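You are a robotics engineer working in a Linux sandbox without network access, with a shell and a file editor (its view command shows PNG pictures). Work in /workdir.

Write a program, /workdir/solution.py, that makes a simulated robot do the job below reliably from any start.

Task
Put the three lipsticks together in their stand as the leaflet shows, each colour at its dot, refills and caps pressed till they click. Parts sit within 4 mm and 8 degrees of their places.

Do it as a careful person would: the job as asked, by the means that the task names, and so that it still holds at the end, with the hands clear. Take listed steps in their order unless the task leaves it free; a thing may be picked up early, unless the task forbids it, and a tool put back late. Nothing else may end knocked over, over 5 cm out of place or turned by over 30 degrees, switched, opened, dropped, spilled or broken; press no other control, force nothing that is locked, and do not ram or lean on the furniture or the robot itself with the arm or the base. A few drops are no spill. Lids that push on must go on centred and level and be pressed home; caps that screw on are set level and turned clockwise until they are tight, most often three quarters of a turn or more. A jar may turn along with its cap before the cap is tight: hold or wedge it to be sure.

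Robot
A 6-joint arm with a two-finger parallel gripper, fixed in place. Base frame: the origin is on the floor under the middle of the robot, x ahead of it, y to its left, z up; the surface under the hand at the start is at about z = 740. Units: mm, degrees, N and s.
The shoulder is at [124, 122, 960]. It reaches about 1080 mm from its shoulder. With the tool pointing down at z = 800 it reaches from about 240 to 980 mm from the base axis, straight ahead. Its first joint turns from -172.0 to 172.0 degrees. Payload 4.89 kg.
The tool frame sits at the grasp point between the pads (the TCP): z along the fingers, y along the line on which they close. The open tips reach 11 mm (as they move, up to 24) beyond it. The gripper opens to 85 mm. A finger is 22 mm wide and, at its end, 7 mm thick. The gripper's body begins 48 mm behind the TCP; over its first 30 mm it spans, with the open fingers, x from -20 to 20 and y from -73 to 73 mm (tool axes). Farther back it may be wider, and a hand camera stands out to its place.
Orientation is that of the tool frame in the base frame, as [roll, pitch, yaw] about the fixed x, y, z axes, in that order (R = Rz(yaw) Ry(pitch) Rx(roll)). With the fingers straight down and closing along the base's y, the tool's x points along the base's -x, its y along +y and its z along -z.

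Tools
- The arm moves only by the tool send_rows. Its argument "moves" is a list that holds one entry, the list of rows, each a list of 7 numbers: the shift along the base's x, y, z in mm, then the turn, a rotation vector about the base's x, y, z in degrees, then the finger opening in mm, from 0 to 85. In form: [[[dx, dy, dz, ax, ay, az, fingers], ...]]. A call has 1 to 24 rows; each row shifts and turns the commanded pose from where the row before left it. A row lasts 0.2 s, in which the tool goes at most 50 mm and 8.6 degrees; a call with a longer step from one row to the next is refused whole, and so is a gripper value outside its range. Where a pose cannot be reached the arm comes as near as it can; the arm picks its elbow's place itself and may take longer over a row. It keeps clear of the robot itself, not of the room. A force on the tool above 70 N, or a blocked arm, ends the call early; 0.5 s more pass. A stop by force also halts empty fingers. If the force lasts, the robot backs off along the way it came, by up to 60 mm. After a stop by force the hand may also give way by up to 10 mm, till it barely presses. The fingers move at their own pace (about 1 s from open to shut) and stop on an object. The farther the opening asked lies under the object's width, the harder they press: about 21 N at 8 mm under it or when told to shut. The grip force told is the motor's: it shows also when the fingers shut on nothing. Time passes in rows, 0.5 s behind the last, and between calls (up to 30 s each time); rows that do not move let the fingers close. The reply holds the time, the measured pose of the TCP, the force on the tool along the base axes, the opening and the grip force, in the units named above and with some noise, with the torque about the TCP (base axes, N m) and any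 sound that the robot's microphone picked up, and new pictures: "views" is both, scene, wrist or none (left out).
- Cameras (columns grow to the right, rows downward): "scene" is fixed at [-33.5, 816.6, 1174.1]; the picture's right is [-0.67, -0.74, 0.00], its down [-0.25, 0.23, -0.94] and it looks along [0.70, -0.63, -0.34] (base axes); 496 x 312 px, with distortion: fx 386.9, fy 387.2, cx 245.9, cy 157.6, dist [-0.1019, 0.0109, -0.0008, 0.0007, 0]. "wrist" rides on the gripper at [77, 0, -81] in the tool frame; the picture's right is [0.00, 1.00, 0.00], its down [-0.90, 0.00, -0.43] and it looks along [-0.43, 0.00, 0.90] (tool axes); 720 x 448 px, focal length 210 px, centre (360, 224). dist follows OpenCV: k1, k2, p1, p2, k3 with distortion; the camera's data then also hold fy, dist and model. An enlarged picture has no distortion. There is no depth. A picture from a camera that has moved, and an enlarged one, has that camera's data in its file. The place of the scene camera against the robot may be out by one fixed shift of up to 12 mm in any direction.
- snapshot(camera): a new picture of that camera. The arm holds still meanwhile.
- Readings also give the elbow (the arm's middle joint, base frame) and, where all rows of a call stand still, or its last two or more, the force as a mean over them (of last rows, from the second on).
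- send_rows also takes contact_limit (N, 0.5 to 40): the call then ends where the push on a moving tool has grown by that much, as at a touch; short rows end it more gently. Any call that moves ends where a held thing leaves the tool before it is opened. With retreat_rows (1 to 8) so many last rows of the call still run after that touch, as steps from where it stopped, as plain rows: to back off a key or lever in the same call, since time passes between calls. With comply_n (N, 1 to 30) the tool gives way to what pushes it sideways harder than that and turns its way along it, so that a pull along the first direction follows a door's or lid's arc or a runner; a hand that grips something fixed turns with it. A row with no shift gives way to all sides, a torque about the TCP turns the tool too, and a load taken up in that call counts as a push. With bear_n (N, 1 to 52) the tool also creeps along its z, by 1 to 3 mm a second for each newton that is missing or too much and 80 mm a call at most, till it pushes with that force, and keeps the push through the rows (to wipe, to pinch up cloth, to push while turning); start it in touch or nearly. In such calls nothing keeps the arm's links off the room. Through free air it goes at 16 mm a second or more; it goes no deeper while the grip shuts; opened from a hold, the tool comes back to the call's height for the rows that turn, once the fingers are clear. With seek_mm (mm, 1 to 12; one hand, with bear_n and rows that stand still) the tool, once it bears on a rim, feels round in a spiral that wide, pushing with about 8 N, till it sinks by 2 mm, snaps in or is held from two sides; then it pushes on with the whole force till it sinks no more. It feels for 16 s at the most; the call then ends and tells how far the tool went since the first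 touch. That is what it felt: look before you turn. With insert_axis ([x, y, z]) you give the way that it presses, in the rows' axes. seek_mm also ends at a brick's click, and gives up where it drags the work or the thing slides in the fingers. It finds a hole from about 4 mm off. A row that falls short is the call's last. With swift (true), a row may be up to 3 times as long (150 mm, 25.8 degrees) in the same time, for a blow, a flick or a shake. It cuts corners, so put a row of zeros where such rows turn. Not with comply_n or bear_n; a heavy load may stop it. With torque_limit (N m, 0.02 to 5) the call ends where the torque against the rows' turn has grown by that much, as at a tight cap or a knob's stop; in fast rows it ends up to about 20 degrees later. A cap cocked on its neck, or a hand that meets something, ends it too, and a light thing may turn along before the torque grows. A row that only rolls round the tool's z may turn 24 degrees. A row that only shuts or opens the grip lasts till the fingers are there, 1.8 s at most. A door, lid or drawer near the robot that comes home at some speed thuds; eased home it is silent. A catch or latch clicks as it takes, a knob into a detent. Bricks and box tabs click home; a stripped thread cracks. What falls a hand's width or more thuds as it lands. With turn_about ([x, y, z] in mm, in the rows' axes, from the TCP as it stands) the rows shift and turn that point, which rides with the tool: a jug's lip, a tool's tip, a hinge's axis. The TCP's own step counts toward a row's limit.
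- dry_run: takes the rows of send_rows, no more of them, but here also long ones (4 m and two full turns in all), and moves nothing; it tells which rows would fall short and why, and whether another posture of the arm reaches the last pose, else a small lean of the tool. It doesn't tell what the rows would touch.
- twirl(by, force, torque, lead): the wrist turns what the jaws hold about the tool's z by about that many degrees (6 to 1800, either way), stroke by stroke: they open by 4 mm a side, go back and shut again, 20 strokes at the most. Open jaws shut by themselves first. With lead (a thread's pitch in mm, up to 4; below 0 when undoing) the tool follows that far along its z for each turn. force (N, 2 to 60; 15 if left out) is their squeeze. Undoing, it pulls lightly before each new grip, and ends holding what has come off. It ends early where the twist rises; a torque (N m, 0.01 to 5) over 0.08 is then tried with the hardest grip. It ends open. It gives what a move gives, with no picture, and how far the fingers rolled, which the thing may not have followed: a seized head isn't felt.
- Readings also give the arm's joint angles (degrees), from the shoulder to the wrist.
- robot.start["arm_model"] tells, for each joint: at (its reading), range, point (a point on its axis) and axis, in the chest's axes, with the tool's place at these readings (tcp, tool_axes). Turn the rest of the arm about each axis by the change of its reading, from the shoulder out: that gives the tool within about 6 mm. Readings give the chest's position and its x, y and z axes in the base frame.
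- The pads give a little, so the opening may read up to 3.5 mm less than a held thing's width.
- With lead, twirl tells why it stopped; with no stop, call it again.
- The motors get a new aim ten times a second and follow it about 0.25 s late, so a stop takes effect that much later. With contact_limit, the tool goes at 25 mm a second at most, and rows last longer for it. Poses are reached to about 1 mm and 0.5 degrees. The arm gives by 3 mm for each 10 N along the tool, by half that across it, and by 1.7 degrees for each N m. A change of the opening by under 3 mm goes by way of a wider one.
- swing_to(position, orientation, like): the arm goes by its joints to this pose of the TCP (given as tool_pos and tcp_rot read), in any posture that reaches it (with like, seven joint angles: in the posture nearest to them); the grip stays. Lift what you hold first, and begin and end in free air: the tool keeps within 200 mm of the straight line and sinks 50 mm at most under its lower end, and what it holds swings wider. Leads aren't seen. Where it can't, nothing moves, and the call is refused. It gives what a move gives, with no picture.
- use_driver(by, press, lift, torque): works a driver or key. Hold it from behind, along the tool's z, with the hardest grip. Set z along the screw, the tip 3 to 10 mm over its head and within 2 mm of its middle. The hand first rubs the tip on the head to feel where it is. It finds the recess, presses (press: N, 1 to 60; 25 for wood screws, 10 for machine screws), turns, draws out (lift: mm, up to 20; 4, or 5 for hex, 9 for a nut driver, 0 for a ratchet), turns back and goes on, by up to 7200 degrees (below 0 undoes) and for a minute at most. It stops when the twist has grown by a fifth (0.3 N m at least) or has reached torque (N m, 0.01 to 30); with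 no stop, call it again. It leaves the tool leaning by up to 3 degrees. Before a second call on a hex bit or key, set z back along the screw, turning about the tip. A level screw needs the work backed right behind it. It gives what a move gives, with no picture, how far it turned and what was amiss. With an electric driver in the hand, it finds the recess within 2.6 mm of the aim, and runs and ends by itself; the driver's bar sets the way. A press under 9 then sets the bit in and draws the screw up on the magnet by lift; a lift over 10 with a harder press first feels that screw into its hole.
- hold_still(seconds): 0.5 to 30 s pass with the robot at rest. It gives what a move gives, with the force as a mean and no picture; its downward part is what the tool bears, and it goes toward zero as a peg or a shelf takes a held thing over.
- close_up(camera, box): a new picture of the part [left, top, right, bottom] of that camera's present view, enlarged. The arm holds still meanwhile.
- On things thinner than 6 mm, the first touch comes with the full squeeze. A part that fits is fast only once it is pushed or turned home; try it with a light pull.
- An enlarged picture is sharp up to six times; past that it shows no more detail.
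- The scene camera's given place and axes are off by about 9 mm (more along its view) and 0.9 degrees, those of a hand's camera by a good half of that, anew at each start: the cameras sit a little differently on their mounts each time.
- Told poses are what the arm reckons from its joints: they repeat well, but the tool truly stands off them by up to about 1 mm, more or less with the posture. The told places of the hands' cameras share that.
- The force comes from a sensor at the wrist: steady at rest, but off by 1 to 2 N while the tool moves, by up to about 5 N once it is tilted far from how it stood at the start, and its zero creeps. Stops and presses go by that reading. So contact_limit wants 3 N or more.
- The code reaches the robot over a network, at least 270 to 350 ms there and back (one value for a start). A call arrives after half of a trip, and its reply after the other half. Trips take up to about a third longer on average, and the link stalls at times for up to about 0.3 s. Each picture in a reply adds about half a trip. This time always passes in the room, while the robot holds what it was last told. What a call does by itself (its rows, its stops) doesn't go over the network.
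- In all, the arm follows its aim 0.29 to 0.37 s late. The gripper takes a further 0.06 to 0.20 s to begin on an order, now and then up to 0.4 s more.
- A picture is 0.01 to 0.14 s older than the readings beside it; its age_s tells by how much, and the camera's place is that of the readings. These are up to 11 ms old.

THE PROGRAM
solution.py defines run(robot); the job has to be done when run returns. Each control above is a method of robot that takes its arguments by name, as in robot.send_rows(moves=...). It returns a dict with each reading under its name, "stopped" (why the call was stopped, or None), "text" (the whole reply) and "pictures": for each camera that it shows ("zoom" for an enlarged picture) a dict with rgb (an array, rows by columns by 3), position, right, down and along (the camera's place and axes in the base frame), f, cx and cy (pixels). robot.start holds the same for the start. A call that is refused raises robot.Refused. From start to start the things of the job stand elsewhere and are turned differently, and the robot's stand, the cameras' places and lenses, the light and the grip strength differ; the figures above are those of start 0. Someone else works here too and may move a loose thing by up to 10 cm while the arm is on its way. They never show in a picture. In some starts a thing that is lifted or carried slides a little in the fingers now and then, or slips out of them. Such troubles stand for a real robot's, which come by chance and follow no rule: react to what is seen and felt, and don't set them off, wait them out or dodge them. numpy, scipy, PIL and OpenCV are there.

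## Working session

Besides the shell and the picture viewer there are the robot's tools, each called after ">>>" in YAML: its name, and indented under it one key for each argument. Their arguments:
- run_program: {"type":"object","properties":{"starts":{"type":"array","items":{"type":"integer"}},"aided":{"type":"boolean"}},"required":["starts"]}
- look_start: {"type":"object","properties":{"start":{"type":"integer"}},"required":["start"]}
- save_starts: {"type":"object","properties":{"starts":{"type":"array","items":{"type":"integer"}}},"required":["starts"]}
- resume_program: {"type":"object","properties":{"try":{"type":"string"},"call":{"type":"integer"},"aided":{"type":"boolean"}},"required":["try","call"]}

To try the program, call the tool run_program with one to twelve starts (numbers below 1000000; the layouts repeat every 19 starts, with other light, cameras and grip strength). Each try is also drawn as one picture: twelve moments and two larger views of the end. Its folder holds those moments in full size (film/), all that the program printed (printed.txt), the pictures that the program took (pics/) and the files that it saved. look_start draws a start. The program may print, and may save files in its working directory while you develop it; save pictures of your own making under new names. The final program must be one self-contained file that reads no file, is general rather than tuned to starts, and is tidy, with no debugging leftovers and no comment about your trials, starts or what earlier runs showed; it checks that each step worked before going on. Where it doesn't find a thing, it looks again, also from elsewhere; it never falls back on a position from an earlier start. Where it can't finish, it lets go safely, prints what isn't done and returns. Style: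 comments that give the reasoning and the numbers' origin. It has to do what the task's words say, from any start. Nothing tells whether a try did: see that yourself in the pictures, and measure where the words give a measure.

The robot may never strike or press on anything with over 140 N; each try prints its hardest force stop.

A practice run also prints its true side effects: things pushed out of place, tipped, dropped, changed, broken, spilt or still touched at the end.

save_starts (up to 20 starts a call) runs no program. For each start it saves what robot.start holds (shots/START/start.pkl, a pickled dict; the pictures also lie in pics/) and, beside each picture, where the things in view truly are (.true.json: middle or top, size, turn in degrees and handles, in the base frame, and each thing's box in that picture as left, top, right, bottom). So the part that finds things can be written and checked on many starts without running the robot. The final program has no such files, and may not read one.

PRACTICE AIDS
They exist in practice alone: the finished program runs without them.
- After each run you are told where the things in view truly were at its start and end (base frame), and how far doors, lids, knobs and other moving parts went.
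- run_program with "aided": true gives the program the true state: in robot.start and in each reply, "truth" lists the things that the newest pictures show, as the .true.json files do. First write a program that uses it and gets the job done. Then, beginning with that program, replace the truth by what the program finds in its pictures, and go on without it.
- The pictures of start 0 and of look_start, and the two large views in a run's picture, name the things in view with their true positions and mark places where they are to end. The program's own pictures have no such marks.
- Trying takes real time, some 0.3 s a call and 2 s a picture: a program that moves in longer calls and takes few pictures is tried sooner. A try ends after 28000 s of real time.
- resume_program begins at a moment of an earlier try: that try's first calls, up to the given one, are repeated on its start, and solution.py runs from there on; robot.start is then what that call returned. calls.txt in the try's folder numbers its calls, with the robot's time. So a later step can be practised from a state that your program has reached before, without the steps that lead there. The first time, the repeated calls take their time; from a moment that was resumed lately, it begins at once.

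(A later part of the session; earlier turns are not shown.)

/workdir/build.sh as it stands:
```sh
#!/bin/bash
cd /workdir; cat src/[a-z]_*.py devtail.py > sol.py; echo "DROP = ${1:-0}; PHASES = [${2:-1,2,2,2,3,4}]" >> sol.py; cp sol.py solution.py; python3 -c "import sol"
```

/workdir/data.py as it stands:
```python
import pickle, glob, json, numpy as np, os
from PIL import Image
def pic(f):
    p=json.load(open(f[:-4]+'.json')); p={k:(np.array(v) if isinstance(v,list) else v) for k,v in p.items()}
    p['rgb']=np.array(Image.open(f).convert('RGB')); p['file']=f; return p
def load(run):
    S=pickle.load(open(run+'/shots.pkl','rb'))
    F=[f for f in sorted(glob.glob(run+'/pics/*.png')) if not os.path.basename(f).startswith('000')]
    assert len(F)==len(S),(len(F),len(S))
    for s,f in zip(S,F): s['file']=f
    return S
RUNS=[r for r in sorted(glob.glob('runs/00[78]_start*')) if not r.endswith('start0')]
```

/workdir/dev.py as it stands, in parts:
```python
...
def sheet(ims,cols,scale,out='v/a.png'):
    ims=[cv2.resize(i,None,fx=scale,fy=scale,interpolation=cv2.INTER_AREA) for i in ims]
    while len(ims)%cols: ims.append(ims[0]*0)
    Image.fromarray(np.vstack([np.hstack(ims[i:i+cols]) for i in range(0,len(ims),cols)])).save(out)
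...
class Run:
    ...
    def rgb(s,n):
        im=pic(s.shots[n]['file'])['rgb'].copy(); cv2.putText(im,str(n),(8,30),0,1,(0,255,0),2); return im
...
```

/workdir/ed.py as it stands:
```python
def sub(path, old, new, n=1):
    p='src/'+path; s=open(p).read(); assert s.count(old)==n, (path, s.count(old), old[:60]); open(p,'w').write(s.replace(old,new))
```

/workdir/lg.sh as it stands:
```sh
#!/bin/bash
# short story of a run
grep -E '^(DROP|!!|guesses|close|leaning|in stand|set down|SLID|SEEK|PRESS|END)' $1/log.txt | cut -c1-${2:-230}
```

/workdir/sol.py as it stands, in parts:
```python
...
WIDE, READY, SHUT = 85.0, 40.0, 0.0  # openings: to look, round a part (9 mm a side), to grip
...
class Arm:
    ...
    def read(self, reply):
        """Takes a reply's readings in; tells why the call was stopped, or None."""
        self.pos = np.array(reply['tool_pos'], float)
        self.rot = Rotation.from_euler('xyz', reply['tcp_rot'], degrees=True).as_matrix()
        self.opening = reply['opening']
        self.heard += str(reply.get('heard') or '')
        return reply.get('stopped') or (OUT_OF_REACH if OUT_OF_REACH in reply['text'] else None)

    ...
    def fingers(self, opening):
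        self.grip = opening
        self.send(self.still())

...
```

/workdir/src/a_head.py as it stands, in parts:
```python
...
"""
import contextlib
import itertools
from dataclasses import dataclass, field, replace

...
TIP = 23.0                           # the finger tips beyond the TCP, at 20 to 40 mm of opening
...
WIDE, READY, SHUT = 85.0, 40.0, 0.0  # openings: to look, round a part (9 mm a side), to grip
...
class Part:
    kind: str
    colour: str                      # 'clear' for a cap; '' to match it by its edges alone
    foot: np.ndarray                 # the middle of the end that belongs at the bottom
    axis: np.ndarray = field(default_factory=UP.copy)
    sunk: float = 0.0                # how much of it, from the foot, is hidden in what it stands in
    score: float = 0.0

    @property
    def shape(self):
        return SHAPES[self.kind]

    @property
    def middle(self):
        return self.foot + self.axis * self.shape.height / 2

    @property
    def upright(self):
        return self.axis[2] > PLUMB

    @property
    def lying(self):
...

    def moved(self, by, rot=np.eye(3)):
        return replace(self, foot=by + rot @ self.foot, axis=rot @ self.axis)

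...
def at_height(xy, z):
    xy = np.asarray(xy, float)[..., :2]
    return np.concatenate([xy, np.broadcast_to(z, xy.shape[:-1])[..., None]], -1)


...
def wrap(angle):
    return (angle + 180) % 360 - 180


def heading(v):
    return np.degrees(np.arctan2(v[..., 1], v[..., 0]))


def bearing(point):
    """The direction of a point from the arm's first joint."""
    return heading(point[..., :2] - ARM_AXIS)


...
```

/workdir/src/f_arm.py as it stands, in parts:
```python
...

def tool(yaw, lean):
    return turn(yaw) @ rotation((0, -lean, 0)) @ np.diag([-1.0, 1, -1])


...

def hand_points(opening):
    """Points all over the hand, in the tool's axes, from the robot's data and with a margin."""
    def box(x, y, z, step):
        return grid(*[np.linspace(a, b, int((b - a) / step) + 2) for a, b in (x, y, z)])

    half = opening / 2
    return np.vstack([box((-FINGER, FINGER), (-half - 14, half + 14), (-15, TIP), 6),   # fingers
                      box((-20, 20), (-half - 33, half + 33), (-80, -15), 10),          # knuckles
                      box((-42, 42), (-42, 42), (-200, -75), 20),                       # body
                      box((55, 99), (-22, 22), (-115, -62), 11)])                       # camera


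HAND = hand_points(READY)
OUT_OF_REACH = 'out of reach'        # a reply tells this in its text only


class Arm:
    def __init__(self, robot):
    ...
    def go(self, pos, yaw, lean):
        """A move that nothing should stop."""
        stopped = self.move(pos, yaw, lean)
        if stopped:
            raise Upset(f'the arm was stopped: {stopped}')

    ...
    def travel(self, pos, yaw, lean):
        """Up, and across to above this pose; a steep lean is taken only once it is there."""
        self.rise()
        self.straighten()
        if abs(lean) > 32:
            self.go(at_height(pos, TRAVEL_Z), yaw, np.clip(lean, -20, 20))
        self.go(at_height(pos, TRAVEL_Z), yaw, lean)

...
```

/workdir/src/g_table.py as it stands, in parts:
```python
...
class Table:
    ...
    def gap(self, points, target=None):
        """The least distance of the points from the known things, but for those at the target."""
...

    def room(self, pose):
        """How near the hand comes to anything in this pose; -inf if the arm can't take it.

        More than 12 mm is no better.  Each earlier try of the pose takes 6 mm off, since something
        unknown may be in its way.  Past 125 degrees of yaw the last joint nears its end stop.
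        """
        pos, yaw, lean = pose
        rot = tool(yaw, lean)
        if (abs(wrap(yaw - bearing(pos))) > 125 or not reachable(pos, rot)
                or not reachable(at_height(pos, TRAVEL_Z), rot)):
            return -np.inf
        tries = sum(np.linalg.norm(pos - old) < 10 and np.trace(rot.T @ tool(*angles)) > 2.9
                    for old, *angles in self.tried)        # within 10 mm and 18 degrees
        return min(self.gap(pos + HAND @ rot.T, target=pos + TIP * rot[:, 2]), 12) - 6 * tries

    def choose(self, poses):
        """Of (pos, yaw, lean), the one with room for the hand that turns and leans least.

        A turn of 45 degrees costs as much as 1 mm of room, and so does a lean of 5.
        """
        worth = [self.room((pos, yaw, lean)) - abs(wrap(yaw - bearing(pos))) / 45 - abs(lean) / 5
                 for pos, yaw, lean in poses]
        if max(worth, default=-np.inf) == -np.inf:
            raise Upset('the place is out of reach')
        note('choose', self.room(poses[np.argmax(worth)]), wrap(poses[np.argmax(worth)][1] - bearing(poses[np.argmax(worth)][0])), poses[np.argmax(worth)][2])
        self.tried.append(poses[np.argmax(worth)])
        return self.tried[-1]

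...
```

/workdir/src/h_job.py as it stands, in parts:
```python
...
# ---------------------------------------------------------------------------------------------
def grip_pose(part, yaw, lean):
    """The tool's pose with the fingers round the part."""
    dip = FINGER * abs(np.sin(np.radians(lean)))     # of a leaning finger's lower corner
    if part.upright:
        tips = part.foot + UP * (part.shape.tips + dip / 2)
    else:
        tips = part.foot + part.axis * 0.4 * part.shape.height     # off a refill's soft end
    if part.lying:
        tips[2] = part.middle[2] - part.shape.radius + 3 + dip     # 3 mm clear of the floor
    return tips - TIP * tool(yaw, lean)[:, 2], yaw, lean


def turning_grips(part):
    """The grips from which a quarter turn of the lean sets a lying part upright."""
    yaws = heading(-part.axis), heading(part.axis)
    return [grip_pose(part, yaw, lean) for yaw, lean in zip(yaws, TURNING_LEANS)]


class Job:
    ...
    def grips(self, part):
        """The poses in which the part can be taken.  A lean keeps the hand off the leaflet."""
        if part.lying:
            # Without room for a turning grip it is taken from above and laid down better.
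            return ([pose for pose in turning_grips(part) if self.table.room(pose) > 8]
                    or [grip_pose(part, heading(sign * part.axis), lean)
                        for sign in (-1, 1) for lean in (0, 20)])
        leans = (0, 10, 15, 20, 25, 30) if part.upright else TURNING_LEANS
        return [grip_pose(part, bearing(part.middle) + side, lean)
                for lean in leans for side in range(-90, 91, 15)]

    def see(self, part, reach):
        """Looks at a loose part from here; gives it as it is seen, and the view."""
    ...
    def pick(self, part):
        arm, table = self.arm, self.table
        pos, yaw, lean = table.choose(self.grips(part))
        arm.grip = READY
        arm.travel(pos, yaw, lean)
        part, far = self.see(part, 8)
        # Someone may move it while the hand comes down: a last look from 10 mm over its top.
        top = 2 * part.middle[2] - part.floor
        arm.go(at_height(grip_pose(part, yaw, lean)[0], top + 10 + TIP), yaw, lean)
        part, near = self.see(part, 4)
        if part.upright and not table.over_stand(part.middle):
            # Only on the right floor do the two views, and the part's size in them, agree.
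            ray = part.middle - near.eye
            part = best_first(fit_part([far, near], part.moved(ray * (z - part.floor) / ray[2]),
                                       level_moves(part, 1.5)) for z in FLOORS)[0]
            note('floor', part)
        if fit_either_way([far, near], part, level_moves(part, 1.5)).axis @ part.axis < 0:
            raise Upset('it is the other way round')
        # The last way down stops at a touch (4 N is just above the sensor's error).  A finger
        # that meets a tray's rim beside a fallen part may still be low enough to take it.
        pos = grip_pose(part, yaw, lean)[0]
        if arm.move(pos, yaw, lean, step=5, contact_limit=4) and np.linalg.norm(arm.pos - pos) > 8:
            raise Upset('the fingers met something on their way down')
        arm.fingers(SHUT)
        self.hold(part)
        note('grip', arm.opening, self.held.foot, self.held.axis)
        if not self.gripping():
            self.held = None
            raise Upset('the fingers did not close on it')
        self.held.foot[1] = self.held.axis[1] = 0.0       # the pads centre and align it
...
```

>>> run_program:
  starts: [47,48,49,51]
  aided: true

```text
start 47: the program ran to its end; ended at 253 s after 139 calls; force stops 0; side effects: none; picture: runs/024_start47/film.png
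truly, at the start (base frame, mm): lipstick stand middle [586.0, 219.0, 752.0], turned 83.0 degrees; red lipstick case middle [654.0, -130.0, 758.0], turned -177.0 degrees; orange lipstick case middle [490.0, 216.0, 758.0], turned -117.0 degrees; purple lipstick case middle [611.0, 52.0, 762.0], turned 67.0 degrees; red refill middle [635.0, 470.0, 777.0], turned 89.0 degrees; clear cap middle [587.0, 494.0, 766.0], turned -164.0 degrees; orange refill middle [634.0, 410.0, 777.0], turned 89.0 degrees; clear cap middle [537.0, 351.0, 762.0], turned 142.0 degrees; purple refill middle [636.0, 530.0, 777.0], turned 89.0 degrees; clear cap middle [663.0, 178.0, 762.0], turned -144.0 degrees; lipstick case tray middle [605.0, 5.0, 745.0], turned -91.0 degrees; lipstick leaflet middle [832.0, 231.0, 873.0], turned -83.0 degrees; refill tray middle [595.0, 470.0, 751.0], turned -91.0 degrees
truly, at the end (base frame, mm): lipstick stand middle [586.0, 219.0, 752.0], turned 83.0 degrees; red lipstick case middle [575.0, 164.0, 766.0], turned -124.0 degrees; orange lipstick case middle [582.0, 219.0, 766.0], turned -107.0 degrees; purple lipstick case middle [588.0, 273.0, 766.0], turned 89.0 degrees; red refill middle [635.0, 470.0, 777.0], turned 89.0 degrees; clear cap middle [596.0, 501.0, 765.0], turned 162.0 degrees; orange refill middle [634.0, 410.0, 777.0], turned 89.0 degrees; clear cap middle [537.0, 351.0, 762.0], turned 142.0 degrees; purple refill middle [603.0, 520.0, 752.0], turned 18.0 degrees; clear cap middle [663.0, 178.0, 762.0], turned -144.0 degrees; lipstick case tray middle [605.0, 5.0, 745.0], turned -91.0 degrees; lipstick leaflet middle [832.0, 231.0, 873.0], turned -83.0 degrees
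The refill for the purple lipstick: the arm was stopped: the held thing left the tool.
The refill for the purple lipstick: it is not where it was.
Not finished, as the purple refill was not found.  Not in the stand: refill (purple), refill (orange), refill (red), cap (purple), cap (orange), cap (red).

start 48: the program ran to its end; ended at 769 s after 408 calls; force stops 0; side effects: none; picture: runs/024_start48/film.png
truly, at the start (base frame, mm): lipstick stand middle [451.0, 473.0, 752.0], turned -134.0 degrees; red lipstick case middle [602.0, 549.0, 758.0], turned 8.0 degrees; orange lipstick case middle [687.0, 189.0, 758.0], turned -150.0 degrees; purple lipstick case middle [499.0, 594.0, 758.0], turned -29.0 degrees; red refill middle [370.0, 740.0, 777.0], turned 135.0 degrees; clear cap middle [284.0, 723.0, 766.0], turned 74.0 degrees; orange refill middle [412.0, 698.0, 777.0], turned 135.0 degrees; clear cap middle [284.0, 630.0, 762.0], turned -83.0 degrees; purple refill middle [327.0, 783.0, 777.0], turned 135.0 degrees; clear cap middle [700.0, 334.0, 766.0], turned -170.0 degrees; lipstick case tray middle [637.0, 363.0, 745.0], turned -42.0 degrees
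truly, at the end (base frame, mm): lipstick stand middle [451.0, 473.0, 752.0], turned -134.0 degrees; red lipstick case middle [492.0, 509.0, 766.0], turned -47.0 degrees; orange lipstick case middle [455.0, 469.0, 766.0], turned -117.0 degrees; purple lipstick case middle [417.0, 429.0, 766.0], turned -13.0 degrees; red refill middle [515.0, 581.0, 748.0], turned 72.0 degrees; clear cap middle [284.0, 723.0, 766.0], turned 74.0 degrees; orange refill middle [455.0, 469.0, 789.0], turned 155.0 degrees; clear cap middle [284.0, 630.0, 762.0], turned -83.0 degrees; purple refill middle [417.0, 429.0, 789.0], turned 79.0 degrees; clear cap middle [700.0, 334.0, 766.0], turned -170.0 degrees; lipstick leaflet middle [670.0, 720.0, 873.0], turned -37.0 degrees; refill tray middle [342.0, 712.0, 751.0], turned -45.0 degrees; lipstick case tray middle [637.0, 363.0, 745.0], turned -42.0 degrees
The case for the red lipstick: the arm was stopped: the held thing left the tool.
The refill for the orange lipstick: the arm was stopped: the held thing left the tool.
The refill for the red lipstick: the arm was stopped: the held thing left the tool.
The refill for the red lipstick: the fingers met something on their way down.
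The refill for the red lipstick: the fingers met something on their way down.
The refill for the red lipstick: the fingers met something on their way down.
The refill for the red lipstick: the fingers met something on their way down.
The refill for the red lipstick: the fingers met something on their way down.
The refill for the red lipstick: the fingers met something on their way down.
The refill for the red lipstick: the fingers met something on their way down.
The refill for the red lipstick: the fingers met something on their way down.
The refill for the red lipstick: the fingers met something on their way down.
The refill for the red lipstick: the fingers met something on their way down.
The refill for the red lipstick: the fingers met something on their way down.
Not finished, as the refill for the red lipstick did not go in.  Not in the stand: refill (red), cap (purple), cap (orange), cap (red).

start 49: the program ran to its end; ended at 552 s after 321 calls; force stops 0; side effects: none; picture: runs/024_start49/film.png
truly, at the start (base frame, mm): lipstick stand middle [560.0, 326.0, 752.0], turned -175.0 degrees; red lipstick case middle [653.0, 23.0, 762.0], turned 71.0 degrees; orange lipstick case middle [580.0, 427.0, 758.0], turned 41.0 degrees; purple lipstick case middle [547.0, 164.0, 762.0], turned -108.0 degrees; red refill middle [640.0, 566.0, 777.0], turned 92.0 degrees; clear cap middle [477.0, 514.0, 762.0], turned 139.0 degrees; orange refill middle [642.0, 506.0, 777.0], turned 92.0 degrees; clear cap middle [604.0, 516.0, 766.0], turned -47.0 degrees; purple refill middle [637.0, 626.0, 777.0], turned 92.0 degrees; clear cap middle [714.0, 338.0, 762.0], turned -8.0 degrees; lipstick case tray middle [584.0, 83.0, 745.0],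 turned -90.0 degrees
truly, at the end (base frame, mm): lipstick stand middle [560.0, 326.0, 752.0], turned -175.0 degrees; red lipstick case middle [616.0, 326.0, 766.0], turned 99.0 degrees; orange lipstick case middle [561.0, 322.0, 766.0], turned 34.0 degrees; purple lipstick case middle [506.0, 317.0, 766.0], turned -91.0 degrees; red refill middle [616.0, 326.0, 789.0], turned 63.0 degrees; clear cap middle [561.0, 322.0, 807.0], turned 121.0 degrees; orange refill middle [561.0, 322.0, 789.0], turned -168.0 degrees; clear cap middle [506.0, 317.0, 807.0], turned -56.0 degrees; purple refill middle [506.0, 317.0, 789.0], turned 80.0 degrees; clear cap middle [616.0, 326.0, 807.0], turned 60.0 degrees; lipstick leaflet middle [852.0, 361.0, 873.0], turned -90.0 degrees; refill tray middle [600.0, 564.0, 751.0], turned -88.0 degrees; lipstick case tray middle [584.0, 83.0, 745.0], turned -90.0 degrees
The refill for the orange lipstick: the arm was stopped: the held thing left the tool.
The refill for the red lipstick: the arm was stopped: the held thing left the tool.
The refill for the red lipstick: it is not where it was.
The cap for the red lipstick: the arm was stopped: the held thing left the tool.

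start 51: the program ran to its end; ended at 517 s after 302 calls; force stops 0; side effects: none; picture: runs/024_start51/film.png
truly, at the start (base frame, mm): lipstick stand middle [561.0, 157.0, 752.0], turned 5.0 degrees; red lipstick case middle [508.0, -45.0, 758.0], turned -113.0 degrees; orange lipstick case middle [744.0, 145.0, 758.0], turned 125.0 degrees; purple lipstick case middle [540.0, 263.0, 758.0], turned -9.0 degrees; red refill middle [695.0, 441.0, 777.0], turned 93.0 degrees; clear cap middle [631.0, 517.0, 766.0], turned -160.0 degrees; orange refill middle [698.0, 381.0, 777.0], turned 93.0 degrees; clear cap middle [442.0, 434.0, 762.0], turned -78.0 degrees; purple refill middle [692.0, 501.0, 777.0], turned 93.0 degrees; clear cap middle [770.0, -118.0, 762.0], turned 133.0 degrees; lipstick case tray middle [645.0, -48.0, 745.0], turned -90.0 degrees; lipstick leaflet middle [892.0, 215.0, 873.0], turned -88.0 degrees; refill tray middle [655.0, 439.0, 751.0], turned -87.0 degrees
truly, at the end (base frame, mm): lipstick stand middle [561.0, 157.0, 752.0], turned 5.0 degrees; red lipstick case middle [506.0, 158.0, 766.0], turned -109.0 degrees; orange lipstick case middle [560.0, 162.0, 766.0], turned 130.0 degrees; purple lipstick case middle [615.0, 167.0, 766.0], turned -94.0 degrees; red refill middle [506.0, 158.0, 789.0], turned 77.0 degrees; clear cap middle [560.0, 162.0, 807.0], turned -121.0 degrees; orange refill middle [560.0, 162.0, 789.0], turned 63.0 degrees; clear cap middle [506.0, 158.0, 807.0], turned -107.0 degrees; purple refill middle [615.0, 167.0, 789.0], turned 56.0 degrees; clear cap middle [615.0, 167.0, 807.0], turned -138.0 degrees; lipstick case tray middle [645.0, -48.0, 745.0], turned -90.0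 degrees; refill tray middle [655.0, 439.0, 751.0], turned -87.0 degrees; lipstick leaflet middle [892.0, 215.0, 873.0], turned -88.0 degrees
The case for the purple lipstick: the arm was stopped: the held thing left the tool.
The case for the red lipstick: the arm was stopped: the held thing left the tool.
The cap for the purple lipstick: the arm was stopped: the held thing left the tool.
The cap for the orange lipstick: the arm was stopped: the held thing left the tool.
```

```bash
cd /workdir; grep -n -B9 'fingers met' runs/024_start48/log.txt | grep -vE '^\S+\s+#\S+ clos' | cut -c1-210 | head -36; ./lg.sh runs/024_start47 200;  python3 -c "
from dev import *
ims=[]
r=Run('runs/024_start48')
L=open(r.path+'/log.txt').read().split('\n'); i=min(k for k,l in enumerate(L) if 'fingers met' in l)
ns=[int(l.split()[0][1:]) for l in L[:i] if l.startswith('  #') and 'clos' in l]
ims+=[r.rgb(n) for n in (ns[-5],ns[-2],ns[-1])]
r=Run('runs/024_start47')
L=open(r.path+'/log.txt').read().split('\n'); i=max(k for k,l in enumerate(L) if 'not where' in l)
ns=[int(l.split()[0][1:]) for l in L[i:] if l.startswith('  #') and 'clos' in l]
ims+=[r.rgb(n) for n in ns[:3]]
sheet(ims,3,0.7)
"
```

```text
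371-close <red refill [485.62 591.77 744.54] [ 0.95 -0.31  0.  ] s=0.39>
372-choose -4.00 -70.27 0
373-  #227 send 413.20 [510.6, 583.3, 900.0] F [0.1, -0.2, 0.5] o 40.00    
375-see <red refill [484.27 592.1  744.54] [ 0.95 -0.31  0.  ] s=0.39> [-1.36  0.32  0.  ]
376-  #229 send 415.80 [509.9, 584.0, 785.1] F [0.3, -0.2, 0.7] o 40.00    
378-see <red refill [486.83 591.24 744.54] [ 0.95 -0.31  0.  ] s=0.43> [ 2.56 -0.86  0.  ]
379-  #231 send 418.10 [510.8, 584.1, 779.6] F [0.8, 0.6, -0.1] o 39.60  stopped in row 4: the force on the tool changed by as much as was aske  {'contact_limit': 4}
380:!! The refill for the red lipstick: the fingers met something on their way down.
--
396-close <red refill [485.11 591.61 745.85] [ 0.95 -0.31  0.  ] s=0.44>
397-choose -4.61 109.44 0
398-  #244 send 445.60 [510.3, 582.4, 899.7] F [0.3, 0.2, -0.2] o 40.00    
400-see <red refill [484.81 591.61 745.85] [ 0.95 -0.31  0.  ] s=0.52> [-0.3  0.   0. ]
401-  #246 send 448.30 [510.9, 582.9, 787.0] F [0.1, -0.2, 0.4] o 40.00    
403-see <red refill [483.5  591.87 745.85] [ 0.95 -0.31  0.  ] s=0.55> [-1.31  0.26  0.  ]
404-  #248 send 450.60 [510.1, 583.1, 780.4] F [0.2, -0.9, 1.6] o 40.00  stopped in row 4: the force on the tool changed by as much as was aske  {'contact_limit': 4}
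405:!! The refill for the red lipstick: the fingers met something on their way down.
--
421-close <red refill [485.16 590.81 749.16] [ 0.95 -0.31  0.  ] s=0.38>
422-choose -5.46 -70.67 20
423-  #261 send 481.10 [502.2, 583.7, 900.2] F [0.8, 0.6, -0.5] o 40.50    
425-see <red refill [483.79 592.41 749.16] [ 0.95 -0.31  0.  ] s=0.42> [-1.37  1.59  0.  ]
426-  #263 send 483.90 [501.9, 586.6, 790.2] F [0.4, -0.1, -0.1] o 40.50    
428-see <red refill [483.46 592.47 749.16] [ 0.95 -0.3   0.  ] s=0.37> [-0.32  0.06  0.  ]
429-  #265 send 486.40 [501.9, 586.8, 781.8] F [1.3, -0.2, 0.4] o 40.50  stopped in row 4: the force on the tool changed by as much as was aske  {'contact_limit': 4}
430:!! The refill for the red lipstick: the fingers met something on their way down.
--
446-close <red refill [485.22 591.82 746.35] [ 0.95 -0.31  0.  ] s=0.43>
447-choose -4.06 110.09 20
448-  #278 send 512.40 [518.4, 581.6, 900.0] F [-0.7, -0.6, 0.8] o 40.00    
450-see <red refill [484.46 591.51 746.35] [ 0.95 -0.31  0.  ] s=0.53> [-0.76 -0.3   0.  ]
451-  #280 send 515.20 [517.5, 580.0, 787.6] F [-0.8, 0.1, 0.6] o 40.00    
453-see <red refill [483.71 591.7  746.35] [ 0.95 -0.31  0.  ] s=0.55> [-0.75  0.19  0.  ]
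454-  #282 send 517.80 [516.6, 580.6, 777.1] F [0.6, 0.8, 0.5] o 39.60  stopped in row 5: the force on the tool changed by as much as was aske  {'contact_limit': 4}
455:!! The refill for the red lipstick: the fingers met something on their way down.
--
SEEK 0.91 
DROP ('refill', 'purple') phase 2 [608.8, 383.4, 900.2] None None
!! The refill for the purple lipstick: the arm was stopped: the held thing left the tool.
guesses <purple refill [612.21 489.99 749.85] [-0.35  0.94  0.  ] s=0.32>
close <purple refill [612.09 489.63 750.85] [-0.34  0.94  0.  ] s=0.36>
!! The refill for the purple lipstick: it is not where it was.
guesses
guesses
guesses
guesses
!! Not finished, as the purple refill was not found.  Not in the stand: refill (purple), refill (orange), refill (red), cap (purple), cap (orange), cap (red).
END seated 3 clock 252.80 cpu 33.09
```

View /workdir/v/a.png

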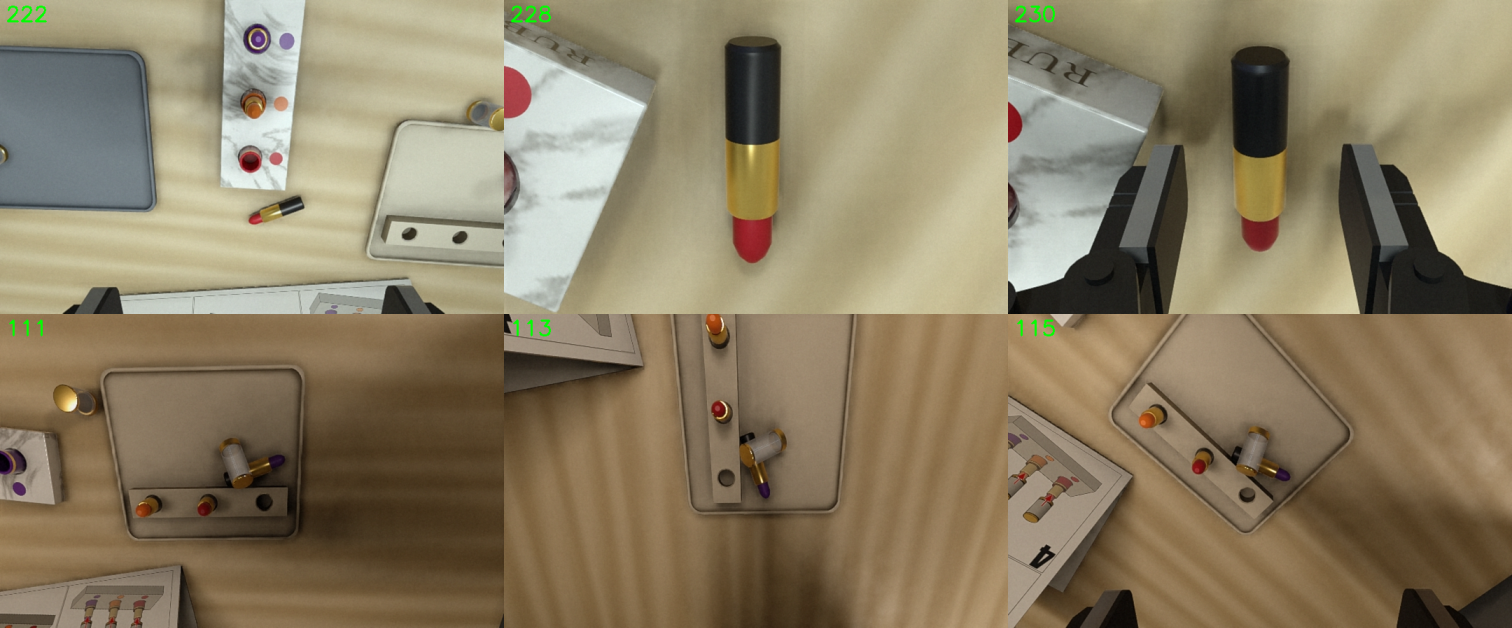

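```bash
cd /workdir; python3 - <<'E'
from ed import sub
sub('a_head.py','import contextlib\n','import contextlib\nimport functools\n')
sub('a_head.py','''    def moved(self, by''','''    @property
    def opening(self):
        """Of the fingers round it; just 4 mm a side if it has fallen, maybe close to something."""
        return 2 * self.shape.radius + 8 if self.lying else READY

    def moved(self, by''')
sub('f_arm.py','def hand_points(opening):','@functools.cache\ndef hand_points(opening):')
sub('f_arm.py','''HAND = hand_points(READY)
OUT_OF_REACH = 'out of reach'        # a reply tells this in its text only


''','')
sub('f_arm.py','''def tool(yaw, lean):''','''OUT_OF_REACH = 'out of reach'        # a reply tells this in its text only


def tool(yaw, lean):''')
sub('g_table.py','def room(self, pose):','def room(self, pose, opening=READY):')
sub('g_table.py','''        return min(self.gap(pos + HAND @ rot.T, target=pos + TIP * rot[:, 2]), 12) - 6 * tries
''','''        gap = self.gap(pos + hand_points(opening) @ rot.T, target=pos + TIP * rot[:, 2])
        return min(gap, 12) - 6 * tries
''')
sub('g_table.py','def choose(self, poses):','def choose(self, poses, opening=READY):')
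sub('g_table.py','''        worth = [self.room((pos, yaw, lean)) - abs(wrap(yaw - bearing(pos))) / 45 - abs(lean) / 5
                 for pos, yaw, lean in poses]
''','''        worth = [self.room((pos, yaw, lean), opening) - abs(wrap(yaw - bearing(pos))) / 45
                 - abs(lean) / 5 for pos, yaw, lean in poses]
''')
sub('g_table.py',"self.room(poses[np.argmax(worth)])","self.room(poses[np.argmax(worth)], opening)")
sub('h_job.py','''def grip_pose(part, yaw, lean):
    """The tool's pose with the fingers round the part."""
''','''def grip_pose(part, yaw, lean, along=0.4):
    """The tool's pose with the fingers round the part; round a fallen one, so far along it."""
''')
sub('h_job.py',"tips = part.foot + part.axis * 0.4 * part.shape.height     # off a refill's soft end","tips = part.foot + part.axis * along * part.shape.height")
sub('h_job.py','''            # Without room for a turning grip it is taken from above and laid down better.
            return ([pose for pose in turning_grips(part) if self.table.room(pose) > 8]
                    or [grip_pose(part, heading(sign * part.axis), lean)
                        for sign in (-1, 1) for lean in (0, 20)])
''','''            # Without room for a turning grip it is taken from above and laid down better.
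            # Past 0.6 of its length the fingers would be on a refill's soft end.
            return ([pose for pose in turning_grips(part) if self.table.room(pose) > 8]
                    or [grip_pose(part, heading(sign * part.axis), lean, along)
                        for along in (0.4, 0.2, 0.6) for sign in (-1, 1) for lean in (0, 20)])
''')
sub('h_job.py','''        pos, yaw, lean = table.choose(self.grips(part))
        arm.grip = READY
        arm.travel(pos, yaw, lean)
        part, far = self.see(part, 8)
        # Someone may move it while the hand comes down: a last look from 10 mm over its top.
        top = 2 * part.middle[2] - part.floor
        arm.go(at_height(grip_pose(part, yaw, lean)[0], top + 10 + TIP), yaw, lean)
''','''        pos, yaw, lean = table.choose(self.grips(part), part.opening)
        offset, arm.grip = pos - part.middle, part.opening
        arm.travel(pos, yaw, lean)
        part, far = self.see(part, 8)
        # Someone may move it while the hand comes down: a last look from 10 mm over its top.
        top = 2 * part.middle[2] - part.floor
        arm.go(at_height(part.middle + offset, top + 10 + TIP), yaw, lean)
''')
sub('h_job.py',"        pos = grip_pose(part, yaw, lean)[0]\n","        pos = part.middle + offset\n")
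E
./final.sh; ./build.sh 0.3; grep -n "def back_off" -A12 src/h_job.py
```

```text
used once: []
undefined: []
attributes unknown: []
1568 lines
71:    def back_off(self):
72-        """Straight up out of trouble, with the fingers open unless they still hold the part."""
73-        arm = self.arm
74-        if self.held:
75-            arm.fingers(SHUT)
76-            if not self.gripping():
77-                self.last_seen, self.held = self.in_hand().middle, None
78-        if not self.held:
79-            arm.fingers(READY)
80-        arm.move(at_height(arm.pos, max(arm.pos[2], TRAVEL_Z)))
81-
82-    def let_go(self):
83-        """Leaves the hand empty and clear of everything."""
```

```bash
cd /workdir; python3 - <<'E'
from ed import sub
sub('h_job.py','''        if not self.held:
            arm.fingers(READY)
''','''        if not self.held and arm.grip == SHUT:
            arm.fingers(READY)
''')
E
./final.sh; ./build.sh 0.3
```

```text
used once: []
undefined: []
attributes unknown: []
1568 lines
```

>>> run_program:
  starts: [48,52,53]
  aided: true

```text
start 48: the program ran to its end; ended at 709 s after 395 calls; force stops 0; side effects: none; picture: runs/025_start48/film.png
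truly, at the start (base frame, mm): lipstick stand middle [451.0, 473.0, 752.0], turned -134.0 degrees; red lipstick case middle [602.0, 549.0, 758.0], turned 8.0 degrees; orange lipstick case middle [687.0, 189.0, 758.0], turned -150.0 degrees; purple lipstick case middle [499.0, 594.0, 758.0], turned -29.0 degrees; red refill middle [370.0, 740.0, 777.0], turned 135.0 degrees; clear cap middle [284.0, 723.0, 766.0], turned 74.0 degrees; orange refill middle [412.0, 698.0, 777.0], turned 135.0 degrees; clear cap middle [284.0, 630.0, 762.0], turned -83.0 degrees; purple refill middle [327.0, 783.0, 777.0], turned 135.0 degrees; clear cap middle [700.0, 334.0, 766.0], turned -170.0 degrees; lipstick case tray middle [637.0, 363.0, 745.0], turned -42.0 degrees
truly, at the end (base frame, mm): lipstick stand middle [451.0, 473.0, 752.0], turned -134.0 degrees; red lipstick case middle [492.0, 509.0, 766.0], turned 55.0 degrees; orange lipstick case middle [454.0, 470.0, 766.0], turned -116.0 degrees; purple lipstick case middle [417.0, 430.0, 766.0], turned -32.0 degrees; red refill middle [492.0, 509.0, 789.0], turned 137.0 degrees; clear cap middle [454.0, 470.0, 807.0], turned 20.0 degrees; orange refill middle [454.0, 470.0, 789.0], turned 151.0 degrees; clear cap middle [492.0, 509.0, 807.0], turned -102.0 degrees; purple refill middle [417.0, 430.0, 789.0], turned 96.0 degrees; clear cap middle [417.0, 430.0, 807.0], turned 88.0 degrees; lipstick case tray middle [637.0, 363.0, 745.0], turned -42.0 degrees; lipstick leaflet middle [670.0, 720.0, 873.0], turned -37.0 degrees; refill tray middle [342.0, 712.0, 751.0], turned -45.0 degrees
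The case for the red lipstick: the arm was stopped: the held thing left the tool.
The refill for the orange lipstick: the arm was stopped: the held thing left the tool.
The refill for the red lipstick: the arm was stopped: the held thing left the tool.
The cap for the purple lipstick: the arm was stopped: the held thing left the tool.
The cap for the orange lipstick: the arm was stopped: the held thing left the tool.
The cap for the red lipstick: the arm was stopped: the held thing left the tool.

start 52: the program ran to its end; ended at 672 s after 383 calls; force stops 0; side effects: none; picture: runs/025_start52/film.png
truly, at the start (base frame, mm): lipstick stand middle [682.0, -29.0, 752.0], turned 160.0 degrees; red lipstick case middle [637.0, -393.0, 758.0], turned -167.0 degrees; orange lipstick case middle [589.0, 65.0, 758.0], turned -71.0 degrees; purple lipstick case middle [764.0, -163.0, 762.0], turned -43.0 degrees; red refill middle [718.0, 262.0, 777.0], turned 101.0 degrees; clear cap middle [667.0, 293.0, 766.0], turned 165.0 degrees; orange refill middle [729.0, 203.0, 777.0], turned 101.0 degrees; clear cap middle [677.0, 199.0, 766.0], turned -53.0 degrees; purple refill middle [707.0, 321.0, 777.0], turned 101.0 degrees; clear cap middle [831.0, -296.0, 762.0], turned -159.0 degrees; refill tray middle [679.0, 254.0, 751.0], turned -79.0 degrees; lipstick case tray middle [695.0, -248.0, 745.0], turned -90.0 degrees
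truly, at the end (base frame, mm): lipstick stand middle [682.0, -29.0, 752.0], turned 160.0 degrees; red lipstick case middle [732.0, -52.0, 766.0], turned -138.0 degrees; orange lipstick case middle [680.0, -34.0, 766.0], turned -58.0 degrees; purple lipstick case middle [628.0, -15.0, 766.0], turned -16.0 degrees; red refill middle [732.0, -52.0, 789.0], turned 75.0 degrees; clear cap middle [732.0, -52.0, 807.0], turned 124.0 degrees; orange refill middle [680.0, -34.0, 789.0], turned 141.0 degrees; clear cap middle [680.0, -34.0, 807.0], turned -104.0 degrees; purple refill middle [628.0, -15.0, 789.0], turned 43.0 degrees; clear cap middle [628.0, -15.0, 807.0], turned -139.0 degrees; lipstick leaflet middle [949.0, -6.0, 873.0], turned -81.0 degrees; lipstick case tray middle [695.0, -248.0, 745.0], turned -90.0 degrees; refill tray middle [679.0, 254.0, 751.0], turned -79.0 degrees
The case for the purple lipstick: the arm was stopped: the held thing left the tool.
The case for the orange lipstick: the arm was stopped: the held thing left the tool.
The cap for the orange lipstick: the arm was stopped: the held thing left the tool.
The cap for the red lipstick: the arm was stopped: the held thing left the tool.
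The cap for the red lipstick: the fingers met something on their way down.

start 53: the program ran to its end; ended at 347 s after 215 calls; force stops 0; side effects: none; picture: runs/025_start53/film.png
truly, at the start (base frame, mm): lipstick stand middle [587.0, 180.0, 752.0], turned 79.0 degrees; red lipstick case middle [625.0, -29.0, 762.0], turned -103.0 degrees; orange lipstick case middle [734.0, -156.0, 758.0], turned 68.0 degrees; purple lipstick case middle [498.0, -204.0, 758.0], turned 138.0 degrees; red refill middle [638.0, 441.0, 777.0], turned 83.0 degrees; clear cap middle [537.0, 502.0, 766.0], turned -172.0 degrees; orange refill middle [631.0, 381.0, 777.0], turned 83.0 degrees; clear cap middle [526.0, 412.0, 766.0], turned -158.0 degrees; purple refill middle [646.0, 500.0, 777.0], turned 83.0 degrees; clear cap middle [672.0, 95.0, 762.0], turned 18.0 degrees; lipstick case tray middle [555.0, -41.0, 745.0], turned -95.0 degrees; lipstick leaflet middle [828.0, 210.0, 873.0], turned -94.0 degrees
truly, at the end (base frame, mm): lipstick stand middle [587.0, 180.0, 752.0], turned 79.0 degrees; red lipstick case middle [572.0, 127.0, 766.0], turned -72.0 degrees; orange lipstick case middle [582.0, 182.0, 766.0], turned 115.0 degrees; purple lipstick case middle [592.0, 235.0, 766.0], turned -174.0 degrees; red refill middle [572.0, 127.0, 789.0], turned 89.0 degrees; clear cap middle [582.0, 182.0, 807.0], turned -119.0 degrees; orange refill middle [582.0, 182.0, 789.0], turned 84.0 degrees; clear cap middle [592.0, 235.0, 807.0], turned -176.0 degrees; purple refill middle [592.0, 235.0, 789.0], turned 66.0 degrees; clear cap middle [572.0, 127.0, 807.0], turned 38.0 degrees; lipstick case tray middle [555.0, -41.0, 745.0],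 turned -95.0 degrees; lipstick leaflet middle [828.0, 210.0, 873.0], turned -94.0 degrees; refill tray middle [598.0, 446.0, 751.0], turned -97.0 degrees
The cap for the orange lipstick: the arm was stopped: the held thing left the tool.
```

```bash
cd /workdir; ./final.sh; cp solution.py final_v1.py; grep -nE "note\(|open\(|pickle|truth|DROP" solution.py; md5sum solution.py
```

```text
used once: []
undefined: []
attributes unknown: []
1568 lines
e45d1fcd2b5758e20449a5c12d0cac23  solution.py
```

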